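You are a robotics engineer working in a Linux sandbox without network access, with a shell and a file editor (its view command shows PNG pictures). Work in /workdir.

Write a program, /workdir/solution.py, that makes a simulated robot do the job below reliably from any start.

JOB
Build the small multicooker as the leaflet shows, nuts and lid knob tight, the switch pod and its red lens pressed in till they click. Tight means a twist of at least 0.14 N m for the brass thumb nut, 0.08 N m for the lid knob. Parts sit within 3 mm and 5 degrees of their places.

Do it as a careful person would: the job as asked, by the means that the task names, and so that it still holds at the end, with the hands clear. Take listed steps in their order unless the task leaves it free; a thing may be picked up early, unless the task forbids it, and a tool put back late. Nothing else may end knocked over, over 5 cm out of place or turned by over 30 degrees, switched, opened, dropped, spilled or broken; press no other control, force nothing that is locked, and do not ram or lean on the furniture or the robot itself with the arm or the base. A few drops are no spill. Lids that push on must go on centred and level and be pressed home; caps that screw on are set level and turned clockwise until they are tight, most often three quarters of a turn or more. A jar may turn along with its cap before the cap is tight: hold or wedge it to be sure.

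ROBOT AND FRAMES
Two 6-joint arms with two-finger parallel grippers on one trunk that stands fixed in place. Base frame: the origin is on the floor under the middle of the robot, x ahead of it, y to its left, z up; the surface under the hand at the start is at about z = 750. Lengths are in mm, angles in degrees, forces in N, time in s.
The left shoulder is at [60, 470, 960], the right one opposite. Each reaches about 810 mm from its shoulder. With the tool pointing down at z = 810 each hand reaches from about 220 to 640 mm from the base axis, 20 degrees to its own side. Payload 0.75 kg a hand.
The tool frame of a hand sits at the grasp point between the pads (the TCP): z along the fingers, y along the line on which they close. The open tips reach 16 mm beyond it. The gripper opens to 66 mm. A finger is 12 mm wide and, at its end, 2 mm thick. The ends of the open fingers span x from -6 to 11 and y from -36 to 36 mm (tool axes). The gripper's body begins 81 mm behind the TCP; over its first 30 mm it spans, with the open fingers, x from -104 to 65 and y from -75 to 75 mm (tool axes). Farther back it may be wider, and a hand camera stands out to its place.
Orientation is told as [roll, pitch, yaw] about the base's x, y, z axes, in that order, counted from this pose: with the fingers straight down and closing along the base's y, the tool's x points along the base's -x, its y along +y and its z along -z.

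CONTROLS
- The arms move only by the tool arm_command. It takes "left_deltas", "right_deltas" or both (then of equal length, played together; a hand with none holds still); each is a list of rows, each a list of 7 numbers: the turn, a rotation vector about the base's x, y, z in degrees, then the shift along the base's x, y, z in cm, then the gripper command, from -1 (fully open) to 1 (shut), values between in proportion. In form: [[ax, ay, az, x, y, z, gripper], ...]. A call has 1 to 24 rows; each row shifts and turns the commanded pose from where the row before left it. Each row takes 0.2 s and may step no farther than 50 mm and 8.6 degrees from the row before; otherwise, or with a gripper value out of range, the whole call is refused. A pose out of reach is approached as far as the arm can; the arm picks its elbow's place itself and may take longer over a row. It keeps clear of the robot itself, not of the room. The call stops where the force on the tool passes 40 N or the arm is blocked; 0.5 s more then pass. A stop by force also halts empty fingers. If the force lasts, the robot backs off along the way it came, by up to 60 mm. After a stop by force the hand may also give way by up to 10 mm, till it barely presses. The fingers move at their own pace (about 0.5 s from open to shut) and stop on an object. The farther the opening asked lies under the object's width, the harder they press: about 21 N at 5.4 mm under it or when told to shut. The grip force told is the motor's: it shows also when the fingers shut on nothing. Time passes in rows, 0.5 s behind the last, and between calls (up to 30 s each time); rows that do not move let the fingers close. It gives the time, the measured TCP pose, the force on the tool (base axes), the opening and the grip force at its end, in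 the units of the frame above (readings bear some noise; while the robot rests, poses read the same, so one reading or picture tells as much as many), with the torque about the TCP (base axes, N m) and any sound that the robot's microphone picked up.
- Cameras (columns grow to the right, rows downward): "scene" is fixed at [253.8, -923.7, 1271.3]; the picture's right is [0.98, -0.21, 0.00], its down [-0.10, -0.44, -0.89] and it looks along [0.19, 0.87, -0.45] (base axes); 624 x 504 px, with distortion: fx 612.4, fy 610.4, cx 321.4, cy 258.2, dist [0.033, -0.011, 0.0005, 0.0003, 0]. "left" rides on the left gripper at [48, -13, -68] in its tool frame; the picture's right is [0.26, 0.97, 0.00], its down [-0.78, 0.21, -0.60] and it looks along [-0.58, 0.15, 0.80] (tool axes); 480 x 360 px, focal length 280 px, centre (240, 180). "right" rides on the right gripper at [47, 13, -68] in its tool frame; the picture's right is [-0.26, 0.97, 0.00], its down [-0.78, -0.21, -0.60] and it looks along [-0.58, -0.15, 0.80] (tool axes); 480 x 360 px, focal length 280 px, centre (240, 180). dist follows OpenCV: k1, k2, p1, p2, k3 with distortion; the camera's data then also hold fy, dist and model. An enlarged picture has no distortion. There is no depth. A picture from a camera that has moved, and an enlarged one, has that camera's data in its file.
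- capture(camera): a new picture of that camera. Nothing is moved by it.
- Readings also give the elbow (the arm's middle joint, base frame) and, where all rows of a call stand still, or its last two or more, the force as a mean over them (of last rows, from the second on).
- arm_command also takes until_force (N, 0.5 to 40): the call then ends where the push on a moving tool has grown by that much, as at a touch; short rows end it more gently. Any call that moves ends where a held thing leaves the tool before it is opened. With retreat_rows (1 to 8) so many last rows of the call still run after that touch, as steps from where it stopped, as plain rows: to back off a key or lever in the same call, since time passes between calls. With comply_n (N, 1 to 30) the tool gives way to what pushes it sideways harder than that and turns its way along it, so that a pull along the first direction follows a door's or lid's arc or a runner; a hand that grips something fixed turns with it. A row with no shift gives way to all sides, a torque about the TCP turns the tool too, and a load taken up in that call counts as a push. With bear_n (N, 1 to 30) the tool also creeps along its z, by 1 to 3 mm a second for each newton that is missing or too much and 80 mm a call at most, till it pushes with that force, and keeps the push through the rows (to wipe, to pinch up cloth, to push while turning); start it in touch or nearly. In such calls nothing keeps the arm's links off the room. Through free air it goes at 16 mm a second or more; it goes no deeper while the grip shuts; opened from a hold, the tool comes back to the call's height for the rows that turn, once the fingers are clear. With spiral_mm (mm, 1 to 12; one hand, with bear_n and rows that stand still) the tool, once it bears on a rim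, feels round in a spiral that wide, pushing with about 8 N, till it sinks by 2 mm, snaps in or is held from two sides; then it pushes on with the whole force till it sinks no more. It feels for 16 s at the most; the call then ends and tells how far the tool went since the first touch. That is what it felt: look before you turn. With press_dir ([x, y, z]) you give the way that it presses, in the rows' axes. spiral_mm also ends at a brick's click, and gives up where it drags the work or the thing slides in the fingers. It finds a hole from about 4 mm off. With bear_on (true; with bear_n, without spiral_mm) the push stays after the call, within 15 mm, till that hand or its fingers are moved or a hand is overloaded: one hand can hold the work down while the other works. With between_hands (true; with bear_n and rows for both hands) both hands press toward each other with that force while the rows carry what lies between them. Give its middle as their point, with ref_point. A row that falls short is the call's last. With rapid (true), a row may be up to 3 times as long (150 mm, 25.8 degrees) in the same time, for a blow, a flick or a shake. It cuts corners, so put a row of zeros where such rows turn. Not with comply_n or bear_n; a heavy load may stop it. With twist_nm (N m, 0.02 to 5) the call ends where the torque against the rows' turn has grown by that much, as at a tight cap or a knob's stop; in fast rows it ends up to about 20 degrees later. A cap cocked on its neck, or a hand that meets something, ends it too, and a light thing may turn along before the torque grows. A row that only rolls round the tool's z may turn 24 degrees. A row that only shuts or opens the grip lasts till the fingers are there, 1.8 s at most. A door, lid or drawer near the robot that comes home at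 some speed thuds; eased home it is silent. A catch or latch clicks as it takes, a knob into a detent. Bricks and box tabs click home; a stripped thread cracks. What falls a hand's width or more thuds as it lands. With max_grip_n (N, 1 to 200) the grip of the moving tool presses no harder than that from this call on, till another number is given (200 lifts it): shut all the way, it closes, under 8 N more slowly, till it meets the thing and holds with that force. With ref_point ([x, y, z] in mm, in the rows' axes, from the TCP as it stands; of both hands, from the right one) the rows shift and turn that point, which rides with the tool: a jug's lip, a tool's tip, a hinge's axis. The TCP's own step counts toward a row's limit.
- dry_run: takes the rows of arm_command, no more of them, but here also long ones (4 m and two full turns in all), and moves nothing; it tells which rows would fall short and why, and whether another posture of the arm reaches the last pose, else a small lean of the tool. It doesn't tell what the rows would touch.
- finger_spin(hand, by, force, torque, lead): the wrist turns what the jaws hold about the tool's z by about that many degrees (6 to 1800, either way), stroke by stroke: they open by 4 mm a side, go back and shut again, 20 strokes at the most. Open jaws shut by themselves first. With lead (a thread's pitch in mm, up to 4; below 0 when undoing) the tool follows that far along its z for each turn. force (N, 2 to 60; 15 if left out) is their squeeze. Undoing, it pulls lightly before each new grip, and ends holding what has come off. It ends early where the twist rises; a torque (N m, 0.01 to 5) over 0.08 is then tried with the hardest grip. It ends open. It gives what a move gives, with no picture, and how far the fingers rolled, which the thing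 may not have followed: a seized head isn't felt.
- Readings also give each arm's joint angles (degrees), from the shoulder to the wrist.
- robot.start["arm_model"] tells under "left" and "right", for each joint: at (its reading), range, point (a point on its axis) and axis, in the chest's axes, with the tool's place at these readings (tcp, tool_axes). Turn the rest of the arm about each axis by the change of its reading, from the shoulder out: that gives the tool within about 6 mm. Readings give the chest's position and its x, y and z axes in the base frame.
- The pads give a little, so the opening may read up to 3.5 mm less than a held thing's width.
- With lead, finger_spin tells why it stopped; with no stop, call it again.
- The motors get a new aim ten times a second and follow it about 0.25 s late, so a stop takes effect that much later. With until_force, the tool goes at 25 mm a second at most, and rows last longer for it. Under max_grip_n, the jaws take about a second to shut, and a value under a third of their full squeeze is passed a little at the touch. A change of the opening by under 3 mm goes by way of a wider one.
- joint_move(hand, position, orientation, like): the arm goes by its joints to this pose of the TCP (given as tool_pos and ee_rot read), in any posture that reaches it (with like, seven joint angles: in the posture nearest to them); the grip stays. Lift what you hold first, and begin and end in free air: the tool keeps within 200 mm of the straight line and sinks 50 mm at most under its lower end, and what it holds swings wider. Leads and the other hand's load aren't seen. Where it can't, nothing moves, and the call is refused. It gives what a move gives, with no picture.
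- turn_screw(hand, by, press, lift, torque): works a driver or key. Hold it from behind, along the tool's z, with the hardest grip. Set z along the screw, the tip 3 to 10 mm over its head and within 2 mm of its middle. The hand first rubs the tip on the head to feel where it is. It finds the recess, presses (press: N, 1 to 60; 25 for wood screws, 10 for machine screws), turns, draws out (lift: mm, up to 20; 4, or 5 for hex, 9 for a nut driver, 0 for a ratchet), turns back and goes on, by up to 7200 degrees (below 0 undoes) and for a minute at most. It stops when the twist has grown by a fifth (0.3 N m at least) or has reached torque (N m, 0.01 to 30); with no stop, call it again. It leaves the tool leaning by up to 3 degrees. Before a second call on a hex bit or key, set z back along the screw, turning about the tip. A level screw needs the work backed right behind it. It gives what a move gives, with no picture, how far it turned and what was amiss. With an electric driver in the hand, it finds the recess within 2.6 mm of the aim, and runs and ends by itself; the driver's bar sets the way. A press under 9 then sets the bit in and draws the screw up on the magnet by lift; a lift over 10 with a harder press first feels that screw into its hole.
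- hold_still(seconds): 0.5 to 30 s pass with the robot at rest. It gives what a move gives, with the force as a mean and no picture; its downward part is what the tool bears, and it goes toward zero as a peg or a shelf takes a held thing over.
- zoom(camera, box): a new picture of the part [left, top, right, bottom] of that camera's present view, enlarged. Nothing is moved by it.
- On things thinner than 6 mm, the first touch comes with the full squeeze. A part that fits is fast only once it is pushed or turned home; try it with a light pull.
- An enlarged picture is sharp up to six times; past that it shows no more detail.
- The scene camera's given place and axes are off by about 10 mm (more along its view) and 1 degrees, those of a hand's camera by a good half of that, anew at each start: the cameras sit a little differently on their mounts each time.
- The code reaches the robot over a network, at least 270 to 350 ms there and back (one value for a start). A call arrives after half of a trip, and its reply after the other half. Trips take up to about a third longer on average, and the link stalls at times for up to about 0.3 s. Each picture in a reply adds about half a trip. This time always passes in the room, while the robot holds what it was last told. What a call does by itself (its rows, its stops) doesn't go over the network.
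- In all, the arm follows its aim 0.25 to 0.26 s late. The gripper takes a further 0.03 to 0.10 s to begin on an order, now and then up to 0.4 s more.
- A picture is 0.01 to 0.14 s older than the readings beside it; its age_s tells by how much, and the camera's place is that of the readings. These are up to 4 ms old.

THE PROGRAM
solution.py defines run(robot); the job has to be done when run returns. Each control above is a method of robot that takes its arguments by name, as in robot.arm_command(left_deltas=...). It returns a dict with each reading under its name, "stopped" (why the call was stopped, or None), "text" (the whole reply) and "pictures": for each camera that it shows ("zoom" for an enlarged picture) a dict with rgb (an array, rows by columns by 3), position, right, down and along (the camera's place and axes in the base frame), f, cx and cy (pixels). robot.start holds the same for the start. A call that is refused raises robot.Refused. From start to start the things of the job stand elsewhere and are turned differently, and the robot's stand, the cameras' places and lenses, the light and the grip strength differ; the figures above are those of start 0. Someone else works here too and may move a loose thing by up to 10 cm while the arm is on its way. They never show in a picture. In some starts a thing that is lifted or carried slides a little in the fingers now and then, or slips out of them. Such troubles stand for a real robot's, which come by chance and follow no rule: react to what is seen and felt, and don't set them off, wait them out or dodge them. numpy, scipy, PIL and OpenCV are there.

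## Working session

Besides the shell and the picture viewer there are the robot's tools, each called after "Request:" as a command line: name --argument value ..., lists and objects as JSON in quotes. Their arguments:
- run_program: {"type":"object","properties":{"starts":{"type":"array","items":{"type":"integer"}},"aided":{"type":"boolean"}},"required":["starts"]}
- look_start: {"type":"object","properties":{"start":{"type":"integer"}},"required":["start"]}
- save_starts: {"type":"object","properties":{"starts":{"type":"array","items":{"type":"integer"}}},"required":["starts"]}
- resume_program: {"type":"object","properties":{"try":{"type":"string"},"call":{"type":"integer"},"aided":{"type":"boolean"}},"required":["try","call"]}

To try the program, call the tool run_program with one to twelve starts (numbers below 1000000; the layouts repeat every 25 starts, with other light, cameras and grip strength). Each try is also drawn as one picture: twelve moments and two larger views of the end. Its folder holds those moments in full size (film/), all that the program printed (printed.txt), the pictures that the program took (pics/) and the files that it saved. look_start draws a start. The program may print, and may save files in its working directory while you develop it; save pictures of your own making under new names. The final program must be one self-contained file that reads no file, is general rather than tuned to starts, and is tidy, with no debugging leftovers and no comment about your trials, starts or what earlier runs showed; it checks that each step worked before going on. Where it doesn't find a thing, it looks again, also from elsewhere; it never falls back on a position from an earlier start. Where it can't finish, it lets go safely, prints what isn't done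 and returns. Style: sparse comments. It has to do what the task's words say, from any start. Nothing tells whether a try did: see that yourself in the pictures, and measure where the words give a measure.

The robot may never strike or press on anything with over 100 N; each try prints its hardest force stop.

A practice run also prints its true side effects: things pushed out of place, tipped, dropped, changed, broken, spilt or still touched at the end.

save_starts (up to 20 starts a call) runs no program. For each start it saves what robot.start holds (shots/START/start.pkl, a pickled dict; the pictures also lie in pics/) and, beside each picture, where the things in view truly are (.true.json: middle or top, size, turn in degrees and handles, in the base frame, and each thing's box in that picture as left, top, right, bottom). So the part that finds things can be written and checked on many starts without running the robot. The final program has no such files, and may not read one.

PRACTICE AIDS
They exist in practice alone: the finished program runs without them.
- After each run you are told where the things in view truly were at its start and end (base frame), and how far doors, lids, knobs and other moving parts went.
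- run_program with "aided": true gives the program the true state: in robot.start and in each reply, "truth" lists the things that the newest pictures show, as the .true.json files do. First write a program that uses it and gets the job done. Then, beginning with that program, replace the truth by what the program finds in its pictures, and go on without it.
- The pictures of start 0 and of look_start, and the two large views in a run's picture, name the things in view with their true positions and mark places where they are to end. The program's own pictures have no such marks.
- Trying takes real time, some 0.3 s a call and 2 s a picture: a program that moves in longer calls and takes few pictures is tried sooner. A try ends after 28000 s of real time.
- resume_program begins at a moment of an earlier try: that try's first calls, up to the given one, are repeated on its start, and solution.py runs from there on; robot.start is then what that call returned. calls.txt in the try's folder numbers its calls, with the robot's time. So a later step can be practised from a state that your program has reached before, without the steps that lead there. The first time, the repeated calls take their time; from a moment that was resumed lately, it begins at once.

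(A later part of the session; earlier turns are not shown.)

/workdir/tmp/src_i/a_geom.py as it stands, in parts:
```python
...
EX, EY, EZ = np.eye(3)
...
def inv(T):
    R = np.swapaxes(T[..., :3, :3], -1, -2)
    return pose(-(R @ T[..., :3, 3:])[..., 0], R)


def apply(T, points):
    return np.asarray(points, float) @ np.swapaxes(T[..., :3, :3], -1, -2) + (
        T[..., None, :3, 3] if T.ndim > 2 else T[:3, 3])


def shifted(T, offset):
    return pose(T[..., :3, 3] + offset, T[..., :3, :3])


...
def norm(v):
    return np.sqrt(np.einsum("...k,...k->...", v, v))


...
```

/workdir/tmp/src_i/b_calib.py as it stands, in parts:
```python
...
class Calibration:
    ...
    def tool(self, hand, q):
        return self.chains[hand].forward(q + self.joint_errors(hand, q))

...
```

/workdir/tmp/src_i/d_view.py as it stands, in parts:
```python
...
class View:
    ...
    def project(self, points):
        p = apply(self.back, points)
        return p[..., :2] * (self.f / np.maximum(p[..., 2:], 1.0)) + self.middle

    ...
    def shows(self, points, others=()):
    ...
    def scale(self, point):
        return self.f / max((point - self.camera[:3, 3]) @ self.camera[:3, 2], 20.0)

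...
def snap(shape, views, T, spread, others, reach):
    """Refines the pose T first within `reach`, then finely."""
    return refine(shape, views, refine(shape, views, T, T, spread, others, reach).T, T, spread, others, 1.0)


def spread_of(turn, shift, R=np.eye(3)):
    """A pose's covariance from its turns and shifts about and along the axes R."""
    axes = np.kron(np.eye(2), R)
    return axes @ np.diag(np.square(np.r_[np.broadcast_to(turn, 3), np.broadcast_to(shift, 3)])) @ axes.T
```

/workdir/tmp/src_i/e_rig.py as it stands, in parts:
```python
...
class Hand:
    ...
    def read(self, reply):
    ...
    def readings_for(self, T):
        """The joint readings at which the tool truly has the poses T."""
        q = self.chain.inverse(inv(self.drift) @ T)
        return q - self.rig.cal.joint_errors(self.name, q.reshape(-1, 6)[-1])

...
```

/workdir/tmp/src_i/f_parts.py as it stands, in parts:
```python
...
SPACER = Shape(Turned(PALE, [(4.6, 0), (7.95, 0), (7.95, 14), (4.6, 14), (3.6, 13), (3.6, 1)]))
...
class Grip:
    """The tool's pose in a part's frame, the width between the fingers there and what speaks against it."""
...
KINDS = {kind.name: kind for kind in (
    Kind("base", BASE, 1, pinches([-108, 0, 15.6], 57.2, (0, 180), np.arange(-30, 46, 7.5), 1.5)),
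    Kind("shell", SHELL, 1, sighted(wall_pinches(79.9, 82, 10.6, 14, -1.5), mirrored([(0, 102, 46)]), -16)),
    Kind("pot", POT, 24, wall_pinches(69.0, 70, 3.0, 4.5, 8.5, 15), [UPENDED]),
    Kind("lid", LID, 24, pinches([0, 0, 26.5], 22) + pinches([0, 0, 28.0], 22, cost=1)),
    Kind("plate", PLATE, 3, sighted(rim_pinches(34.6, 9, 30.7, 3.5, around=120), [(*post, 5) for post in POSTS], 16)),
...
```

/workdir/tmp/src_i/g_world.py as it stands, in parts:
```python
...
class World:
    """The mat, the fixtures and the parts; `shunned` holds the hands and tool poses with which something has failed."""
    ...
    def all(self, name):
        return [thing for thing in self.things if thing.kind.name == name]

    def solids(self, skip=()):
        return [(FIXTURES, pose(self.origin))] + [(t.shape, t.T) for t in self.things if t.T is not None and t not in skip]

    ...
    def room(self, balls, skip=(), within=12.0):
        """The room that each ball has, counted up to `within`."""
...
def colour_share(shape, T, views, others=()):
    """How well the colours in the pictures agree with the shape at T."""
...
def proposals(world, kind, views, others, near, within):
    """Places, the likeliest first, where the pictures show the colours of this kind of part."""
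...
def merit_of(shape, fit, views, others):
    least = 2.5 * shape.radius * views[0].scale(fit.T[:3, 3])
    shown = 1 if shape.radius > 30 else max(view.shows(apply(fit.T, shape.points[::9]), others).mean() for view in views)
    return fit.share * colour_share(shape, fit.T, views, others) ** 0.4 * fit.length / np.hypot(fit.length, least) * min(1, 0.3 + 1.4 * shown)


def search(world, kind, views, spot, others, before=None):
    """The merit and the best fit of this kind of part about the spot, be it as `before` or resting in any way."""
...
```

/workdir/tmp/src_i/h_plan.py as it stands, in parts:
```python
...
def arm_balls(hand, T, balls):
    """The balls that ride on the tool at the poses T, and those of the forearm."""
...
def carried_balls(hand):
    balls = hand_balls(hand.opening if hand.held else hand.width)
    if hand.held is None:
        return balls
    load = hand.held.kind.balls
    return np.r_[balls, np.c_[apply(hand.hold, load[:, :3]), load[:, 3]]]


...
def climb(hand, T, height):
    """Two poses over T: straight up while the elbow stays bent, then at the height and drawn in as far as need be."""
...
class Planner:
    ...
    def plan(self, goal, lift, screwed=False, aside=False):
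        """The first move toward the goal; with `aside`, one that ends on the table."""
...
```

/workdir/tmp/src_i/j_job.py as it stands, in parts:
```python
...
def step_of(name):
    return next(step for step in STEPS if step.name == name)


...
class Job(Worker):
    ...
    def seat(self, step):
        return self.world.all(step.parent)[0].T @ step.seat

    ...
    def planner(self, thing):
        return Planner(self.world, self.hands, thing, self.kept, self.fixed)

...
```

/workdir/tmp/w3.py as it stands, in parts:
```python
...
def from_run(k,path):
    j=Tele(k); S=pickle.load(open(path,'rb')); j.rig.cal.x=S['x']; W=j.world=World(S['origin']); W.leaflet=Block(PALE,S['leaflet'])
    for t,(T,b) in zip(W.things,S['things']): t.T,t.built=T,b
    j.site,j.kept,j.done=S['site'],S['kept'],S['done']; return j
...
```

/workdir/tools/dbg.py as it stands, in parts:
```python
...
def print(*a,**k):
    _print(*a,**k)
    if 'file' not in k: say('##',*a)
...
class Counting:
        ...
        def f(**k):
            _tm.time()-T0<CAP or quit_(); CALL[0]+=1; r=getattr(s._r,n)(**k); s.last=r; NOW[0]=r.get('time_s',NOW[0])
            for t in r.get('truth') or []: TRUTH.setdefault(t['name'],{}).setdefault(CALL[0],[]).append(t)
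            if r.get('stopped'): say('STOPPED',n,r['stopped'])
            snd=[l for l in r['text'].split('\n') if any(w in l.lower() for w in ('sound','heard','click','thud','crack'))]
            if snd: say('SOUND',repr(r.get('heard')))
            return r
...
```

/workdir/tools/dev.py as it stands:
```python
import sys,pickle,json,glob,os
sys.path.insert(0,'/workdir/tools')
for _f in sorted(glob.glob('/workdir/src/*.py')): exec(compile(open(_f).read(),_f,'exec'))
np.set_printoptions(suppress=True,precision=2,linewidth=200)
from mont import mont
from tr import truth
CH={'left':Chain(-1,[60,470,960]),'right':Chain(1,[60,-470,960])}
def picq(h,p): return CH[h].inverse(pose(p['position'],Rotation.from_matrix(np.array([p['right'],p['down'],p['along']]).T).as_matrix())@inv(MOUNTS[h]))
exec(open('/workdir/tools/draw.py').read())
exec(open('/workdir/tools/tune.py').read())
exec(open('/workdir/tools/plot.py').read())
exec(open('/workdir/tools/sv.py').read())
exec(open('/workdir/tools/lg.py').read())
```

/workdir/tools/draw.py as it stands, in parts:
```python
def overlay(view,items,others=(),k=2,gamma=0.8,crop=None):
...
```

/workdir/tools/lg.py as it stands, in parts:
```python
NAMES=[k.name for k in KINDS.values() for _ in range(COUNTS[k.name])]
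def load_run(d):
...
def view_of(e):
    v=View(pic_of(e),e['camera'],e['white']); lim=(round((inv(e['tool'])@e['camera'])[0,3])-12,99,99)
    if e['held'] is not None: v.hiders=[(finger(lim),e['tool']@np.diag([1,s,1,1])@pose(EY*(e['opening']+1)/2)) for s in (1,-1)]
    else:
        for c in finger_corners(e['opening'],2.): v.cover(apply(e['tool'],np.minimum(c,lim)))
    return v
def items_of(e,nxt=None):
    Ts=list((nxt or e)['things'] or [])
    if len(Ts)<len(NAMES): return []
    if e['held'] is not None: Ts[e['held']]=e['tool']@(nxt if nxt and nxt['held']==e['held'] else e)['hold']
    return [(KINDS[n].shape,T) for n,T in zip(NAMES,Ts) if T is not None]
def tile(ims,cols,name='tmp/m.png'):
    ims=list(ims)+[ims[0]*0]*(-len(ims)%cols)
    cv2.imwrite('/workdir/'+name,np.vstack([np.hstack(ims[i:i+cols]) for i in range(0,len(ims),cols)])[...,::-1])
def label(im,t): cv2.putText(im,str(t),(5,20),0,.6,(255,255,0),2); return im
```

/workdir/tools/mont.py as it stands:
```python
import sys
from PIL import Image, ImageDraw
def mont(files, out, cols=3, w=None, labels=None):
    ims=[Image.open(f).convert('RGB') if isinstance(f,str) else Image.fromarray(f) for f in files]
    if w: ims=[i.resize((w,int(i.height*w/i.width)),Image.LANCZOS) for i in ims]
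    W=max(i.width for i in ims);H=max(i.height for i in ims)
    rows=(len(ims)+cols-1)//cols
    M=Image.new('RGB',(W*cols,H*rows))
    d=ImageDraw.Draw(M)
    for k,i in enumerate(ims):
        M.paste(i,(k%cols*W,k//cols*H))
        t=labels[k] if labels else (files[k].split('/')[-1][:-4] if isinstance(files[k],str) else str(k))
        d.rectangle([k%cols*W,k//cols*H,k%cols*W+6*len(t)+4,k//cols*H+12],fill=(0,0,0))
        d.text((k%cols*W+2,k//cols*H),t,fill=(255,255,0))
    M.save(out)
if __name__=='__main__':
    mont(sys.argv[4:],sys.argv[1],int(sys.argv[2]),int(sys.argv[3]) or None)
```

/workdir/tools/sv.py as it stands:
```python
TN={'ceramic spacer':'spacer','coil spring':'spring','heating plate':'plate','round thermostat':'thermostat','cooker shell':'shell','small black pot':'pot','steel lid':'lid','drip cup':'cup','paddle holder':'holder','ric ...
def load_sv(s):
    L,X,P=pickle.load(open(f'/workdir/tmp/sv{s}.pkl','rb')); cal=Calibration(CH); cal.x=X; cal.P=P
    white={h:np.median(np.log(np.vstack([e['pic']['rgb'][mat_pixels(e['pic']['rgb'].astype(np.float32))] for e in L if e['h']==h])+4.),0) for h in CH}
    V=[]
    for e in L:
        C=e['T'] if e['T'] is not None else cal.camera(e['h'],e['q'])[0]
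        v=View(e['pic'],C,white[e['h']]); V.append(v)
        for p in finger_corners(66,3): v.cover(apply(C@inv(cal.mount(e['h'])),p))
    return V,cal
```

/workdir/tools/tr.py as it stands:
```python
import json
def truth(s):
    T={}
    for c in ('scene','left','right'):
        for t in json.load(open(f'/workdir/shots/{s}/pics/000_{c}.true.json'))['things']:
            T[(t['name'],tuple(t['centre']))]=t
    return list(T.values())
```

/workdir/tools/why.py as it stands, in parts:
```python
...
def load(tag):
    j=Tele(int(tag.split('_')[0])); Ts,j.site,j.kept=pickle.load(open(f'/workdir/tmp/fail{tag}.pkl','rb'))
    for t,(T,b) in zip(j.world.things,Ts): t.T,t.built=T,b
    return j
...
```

```bash
cd /workdir && awk '$1>=405 && $1<=427' runs/050_start24/trace.txt | cut -c1-130; cat > tmp/t5.py <<'E'
exec(open('tools/dev.py').read())
L,S=load_run('050_start107'); ks=sorted(L); ims=[]
fin=L[[k for k in ks if k>160][0]]['things']
for name,i in (('a',-2),('b',-1)):
    T=fin[i]; p=T[:3,3]; others=[(KINDS[n].shape,U) for j,(n,U) in enumerate(zip(NAMES,fin)) if U is not T]
    for k in ks:
        if k>160: break
        v=view_of(L[k]); 
        if v.shows(apply(T,SPACER.points[::9]),others).mean()>.5:
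            uv=v.project(p); f=snap(SPACER,[v],T,spread_of(1,3),others,3.)
            print(name,k,uv.round(),'scale %.1f'%v.scale(p),'share %.2f'%f.share,'merit %.2f'%merit_of(SPACER,f,[v],others),'col %.2f'%colour_share(SPACER,f.T,[v],others), 'known' if L[k]['things'] and any(U is not None and norm(U[:3,3]-p)<15 for U in L[k]['things']) else '')
            if name=='b' and len(ims)<4: ims.append(label(overlay(v,[(SPACER,f.T)],k=1),k))
L,S=load_run('050_start24')
for k in (424,425): ims.append(label(overlay(view_of(L[k]),items_of(L[k]),k=1),k))
tile(ims,3)
E
python tmp/t5.py
```

```text
 406   search 0.75 share 0.79
 406 confirm thermostat False [ -7.7 -51.2   0.   13.4  -2.9   5.8] tilt 52 drift [ 0.1 -0.1 -0.   0.1  0.7  0.3]
 406 picked False open 41.5 of 32.0
 406 PICK thermostat left [246. 203. 762.] tilt 6 -> [291.  29. 762.] tilt 49
 408 travel left [234. 200. 840.] err [ 0.3 -0.  -0.1  1.2 -1.4  0.4]
 410   search 0.60 share 0.71
 410 confirm thermostat True [ 0.1  2.4 -0.3 -1.9 -1.  -2.2] tilt 50 drift [0. 0. 0. 0. 0. 0.]
 411   settle [0.1 0.6 0.4] 1
 412   settle [ 0.6  1.1 -0.1] 1
 413 picked True open 30.3 of 32.0
 414 travel left [298.  33. 810.] err [ 0.2 -0.5 -0.1  2.9 -0.8  1. ]
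 415   size_up 0.70 len 848 [ 0.3  1.3 -0.4  0.9  0.4 -1.1] open 30.3
 417   touch [ 0.  -0.2 -0.1 -1.1 -0.   2.3] F [-4.9, 5.7, 5.7]
 419   touch [ 0.1 -0.2  0.1 -0.9 -0.4 -0.3] F [0.1, -0.2, -3.0]
 420 PICK thermostat right [290.  29. 774.] tilt 0 -> seat tilt 0
 423 travel right [292.  31. 854.] err [ 0.3  0.3  0.3 -6.8  0.6 -1. ]
 425   search 0.22 share 0.61
 425   detect thermostat 0.24 [241.  48. 766.]
 427 travel left [249. 124. 976.] err [ 0.4  0.1 -0.3 -0.9 -2.  -1.5]
a 41 [215. 182.] scale 0.9 share 0.72 merit 0.63 col 0.74 
a 49 [170. 203.] scale 1.5 share 0.71 merit 0.64 col 0.80 
a 113 [75. 54.] scale 1.5 share 0.73 merit 0.60 col 0.66 
a 121 [372. 325.] scale 0.6 share 0.57 merit 0.36 col 0.32 
a 132 [102.   5.] scale 1.1 share 0.77 merit 0.57 col 0.55 
a 135 [312.  18.] scale 1.0 share 0.76 merit 0.61 col 0.59 
b 3 [246. 313.] scale 0.7 share 0.70 merit 0.36 col 0.20 
b 5 [101. 317.] scale 0.7 share 0.71 merit 0.55 col 0.56 
b 6 [416. 346.] scale 0.7 share 0.68 merit 0.35 col 0.20 
b 8 [274. 279.] scale 0.7 share 0.73 merit 0.50 col 0.41 
b 11 [22. 13.] scale 1.1 share 0.75 merit 0.60 col 0.63 
b 74 [241. 148.] scale 0.9 share 0.71 merit 0.43 col 0.30 known
b 77 [255. 128.] scale 1.1 share 0.73 merit 0.57 col 0.56 known
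b 78 [298. 144.] scale 4.7 share 0.71 merit 0.52 col 0.48 known
b 87 [ 57. 251.] scale 0.8 share 0.74 merit 0.61 col 0.66 known
b 96 [411. 314.] scale 0.8 share 0.61 merit 0.34 col 0.24 known
b 117 [233. 161.] scale 0.8 share 0.75 merit 0.42 col 0.25 known
b 124 [152. 260.] scale 0.7 share 0.79 merit 0.63 col 0.60 known
b 133 [242. 292.] scale 0.7 share 0.72 merit 0.34 col 0.16 known
b 135 [118. 324.] scale 0.7 share 0.72 merit 0.52 col 0.47 known
b 136 [412. 321.] scale 0.7 share 0.71 merit 0.37 col 0.21 known
b 138 [287. 292.] scale 0.7 share 0.77 merit 0.56 col 0.46 known
b 141 [55. 31.] scale 1.0 share 0.77 merit 0.62 col 0.61 known
```

View /workdir/tmp/m.png

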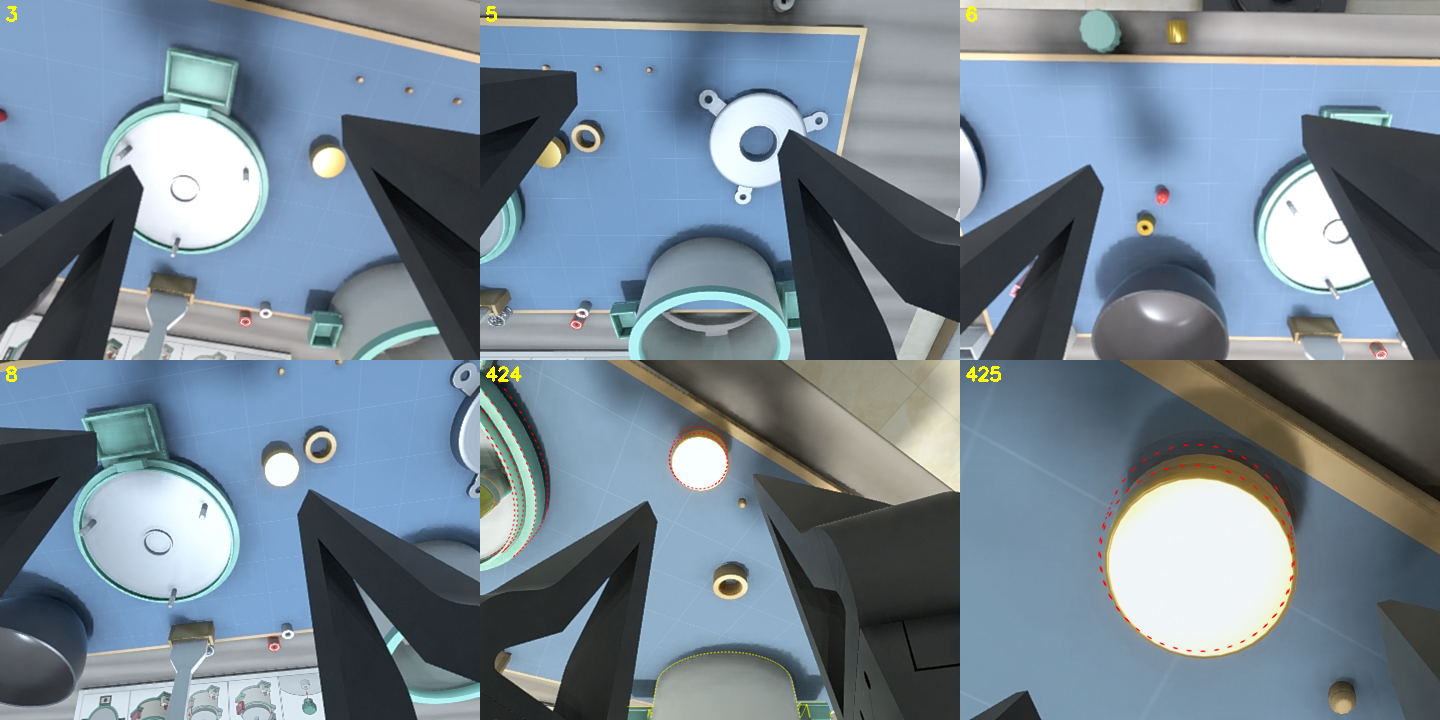

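```bash
cd /workdir && grep -n "def likeness" -B2 -A16 src/d_view.py; grep -n "BRASS" src/[a-d]*.py | head; grep -n "class Shape" -A32 src/c_solids.py; cat > tmp/t6.py <<'E'
exec(open('tools/dev.py').read())
import time
L,S=load_run('050_start107'); ks=sorted(L)
for k in (41,49,113):
    W=World(S['origin'])
    for t,T in zip(W.things,L[k]['things']): t.T=T
    th=W.all('spacer')[-1]; th.T=None
    V=[view_of(L[j]) for j in ks if j<=k][-10:]
    cam=L[k]['camera']; near=cam[:3,3]+cam[:3,2]*(770-cam[2,3])/cam[2,2]
    P=proposals(W,th.kind,V,W.solids([th]),near,220)
    print(k,near,len(P),np.argmin(norm(P[:,:2]-[247,290])),np.min(norm(P[:,:2]-[247,290])))
    t=time.time(); print(search(W,th.kind,V,P[np.argmin(norm(P[:,:2]-[247,290]))],W.solids([th]))[0],time.time()-t)
E
python tmp/t6.py; cat > tmp/t7.py <<'E'
exec(open('tmp/w3.py').read())
S=pickle.load(open('runs/050_start109/state_613.pkl','rb')); j=from_run(9,'runs/050_start109/state_613.pkl'); W=j.world
JL=pickle.load(open('runs/050_start109/joints.pkl','rb')); e=[e for e in JL if e['call']<=613 and e['hand']=='left'][-1]
h=j.hands[0]; h.q=e['q']; a=S['hands'][0]; h.drift=a[1]; h.held=W.things[a[4]]; h.hold=a[5]; h.grip=Grip(*a[6]); h.opening=10.2
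print(h.q,h.tool[:3,3]); st=step_of('shell')
m=j.planner(h.held).plan(j.seat(st),19); G=shifted(m.goal,19*EZ)@inv(h.hold); print(m.final,G[:3,3],h.readings_for(G))
b=carried_balls(h); print(W.room(arm_balls(h,G,b),[h.held],15).min(),W.room(arm_balls(h,h.tool,b),[h.held],15).min())
for z in (900,940,980,1020):
    P=climb(h,h.tool,z)+climb(h,G,z)[::-1]; print(z,[(p[:3,3].round(),W.room(arm_balls(h,p,b),[h.held],15).min().round(1),h.readings_for(p).round()) for p in P[1:]])
E
python tmp/t7.py
```

```text
29-        cv2.fillConvexPoly(self.free if mask is None else mask, hull, 0)
30-
31:    def likeness(self, colour, uv):
32-        """How much more the picture looks like this colour at these places than like the mat or the table."""
33-        if self.colours is None:
34-            r, g, b = np.moveaxis(np.log(cv2.pyrDown(self.rgb) + np.float32(4)) - np.float32(self.white), -1, 0)
35-            odds = [np.exp(-0.5 * sum(((v - t[k]) / t[k + 3]) ** 2 for k, v in enumerate((r - g, b - g, g)))) for t in TINTS]
36-            self.colours = [(255 * o / (o + (k != BLUE) * 2 * (odds[BLUE] + odds[TABLE]) + 0.06)).astype(np.uint8)
37-                            for k, o in enumerate(odds)]
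38-        return sample(self.colours[colour], uv / 2 + 0.25) / 255.0
39-
40-    def project(self, points):
41-        p = apply(self.back, points)
42-        return p[..., :2] * (self.f / np.maximum(p[..., 2:], 1.0)) + self.middle
43-
44-    def rays(self, uv):
45-        return np.concatenate([(uv - self.middle) / self.f, np.ones(uv.shape[:-1] + (1,))], -1) @ self.camera[:3, :3].T
46-
47-    def on_plane(self, uv, z):
src/d_view.py:5:BLUE, WOOD, BRASS, RED, PINK, GREEN, PALE, STEEL, DARK, TABLE = range(10)
143:class Shape:
144-    """A rigid union of pieces."""
145-
146-    def __init__(self, *pieces):
147-        self.pieces = pieces
148-        edges = np.vstack([p.edges for p in pieces])
149-        self.points = np.vstack([edges[:, :3]] + [p.skin[:, :3] for p in pieces])
150-        self.centre = (self.points.min(0) + self.points.max(0)) / 2
151-        self.radius = norm(self.points - self.centre).max()
152-        signs = np.array([(1, 1), (1, -1), (-1, 1)])
153-        free = np.array([self.distance(edges[:, :3] + 0.15 * (a * edges[:, 6:9] + b * edges[:, 9:12])) > 0
154-                         for a, b in signs])
155-        sharp = edges[:, 12] > 0
156-        edges[sharp, 6:12] *= np.repeat(signs[free.argmax(0)], 3, 1)[sharp]
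157-        self.edges = np.c_[edges, free.sum(0) - 2][np.where(sharp, free.sum(0) % 2 == 1, free[0])]
158-        self.skin = np.vstack([p.skin for p in pieces])
159-        self.colours = np.concatenate([np.full(len(p.skin), p.colour) for p in pieces])
160-
161-    def distance(self, points, within=np.inf):
162-        """Signed distances of the points; those over `within` may be told as that."""
163-        found = np.zeros(len(points)) + within
164-        for piece in self.pieces:
165-            near = np.nonzero(norm(points - piece.centre) < piece.radius + within)[0]
166-            if len(near):
167-                found[near] = np.minimum(found[near], piece.distance(points[near]))
168-        return found
169-
170-    def blocks(self, points, eye):
171-        """Which of the points this shape hides from the eye."""
172-        hidden, sight = np.zeros(len(points), bool), unit(points - eye)
173-        for piece in self.pieces:
174-            along = sight @ (piece.centre - eye)
175-            near = np.nonzero(~hidden & (np.sum((piece.centre - eye) ** 2) - along ** 2 < piece.radius ** 2))[0]
41 [259.99 315.52 770.  ] 31 7 1.3026611930156327
0.6301674279822909 0.03674507141113281
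49 [253.38 337.58 770.  ] 38 8 1.3026611930156327
0.6093903730880604 0.07141923904418945
113 [380.8  304.95 770.  ] 30 10 1.3026611930156327
0.5925071530351326 0.041869163513183594
2.767069398044714 0.16393442622950818
[442.2 -71.2 762. ] [180.5  11.9   7.8]
['paddle:r(t40>49 e49>78)>[ 427. -373.]', 'spring:r(t38>38 e43>94)>[ 560. -481.]', 'spring:r(t0>0 e79>79)'] []
spring [622.7 -59.3 769.8] tilt 1 d [772, 697] front 674.0 cost 66.47153
   room -1.7 right tilt 38 elbow 43 hover ok True stage 0 ball [  8.1  24.8 -13.    7.5] fix
   room -2.6 right tilt 41 elbow 49 hover ok True stage 0 ball [  8.1  24.8 -13.    7.5] fix
   room -3.2 right tilt 45 elbow 40 hover ok True stage 0 ball [  8.1 -24.8 -13.    7.5] fix
   room -3.3 right tilt 38 elbow 46 hover ok True stage 0 ball [  8.1  24.8 -13.    7.5] fix
[-7.2 38.  83.  46.  73.1 61.3] [547.5 397.3 864. ]
True [ 508.  -101.9  881.2] [  58.2   66.9   23.   -27.1   52.  -145. ]
0.0 14.0
900 [(array([547., 397., 900.]), np.float64(14.0), array([-7., 35., 81., 45., 76., 65.])), (array([505., -98., 900.]), np.float64(-3.0), array([  58.,   63.,   27.,  -27.,   52., -145.])), (array([ 508., -102.,  899.]), np.float64(0.0), array([  58.,   68.,   18.,  -26.,   56., -147.]))]
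940 [(array([547., 397., 940.]), np.float64(14.0), array([-7., 31., 79., 44., 81., 69.])), (array([502., -94., 940.]), np.float64(14.0), array([  58.,   61.,   24.,  -26.,   57., -148.])), (array([ 508., -102.,  899.]), np.float64(0.0), array([  58.,   68.,   18.,  -26.,   56., -147.]))]
980 [(array([547., 397., 980.]), np.float64(14.0), array([-7., 29., 75., 43., 85., 74.])), (array([496., -86., 980.]), np.float64(14.0), array([  58.,   56.,   25.,  -25.,   60., -149.])), (array([ 508., -102.,  898.]), np.float64(0.0), array([  58.,   68.,   19.,  -26.,   56., -147.]))]
1020 [(array([ 547.,  397., 1020.]), np.float64(14.0), array([-7., 27., 70., 43., 90., 79.])), (array([ 490.,  -78., 1020.]), np.float64(14.0), array([  59.,   55.,   20.,  -24.,   66., -152.])), (array([ 508., -102.,  896.]), np.float64(0.0), array([  58.,   67.,   19.,  -26.,   55., -147.]))]
```

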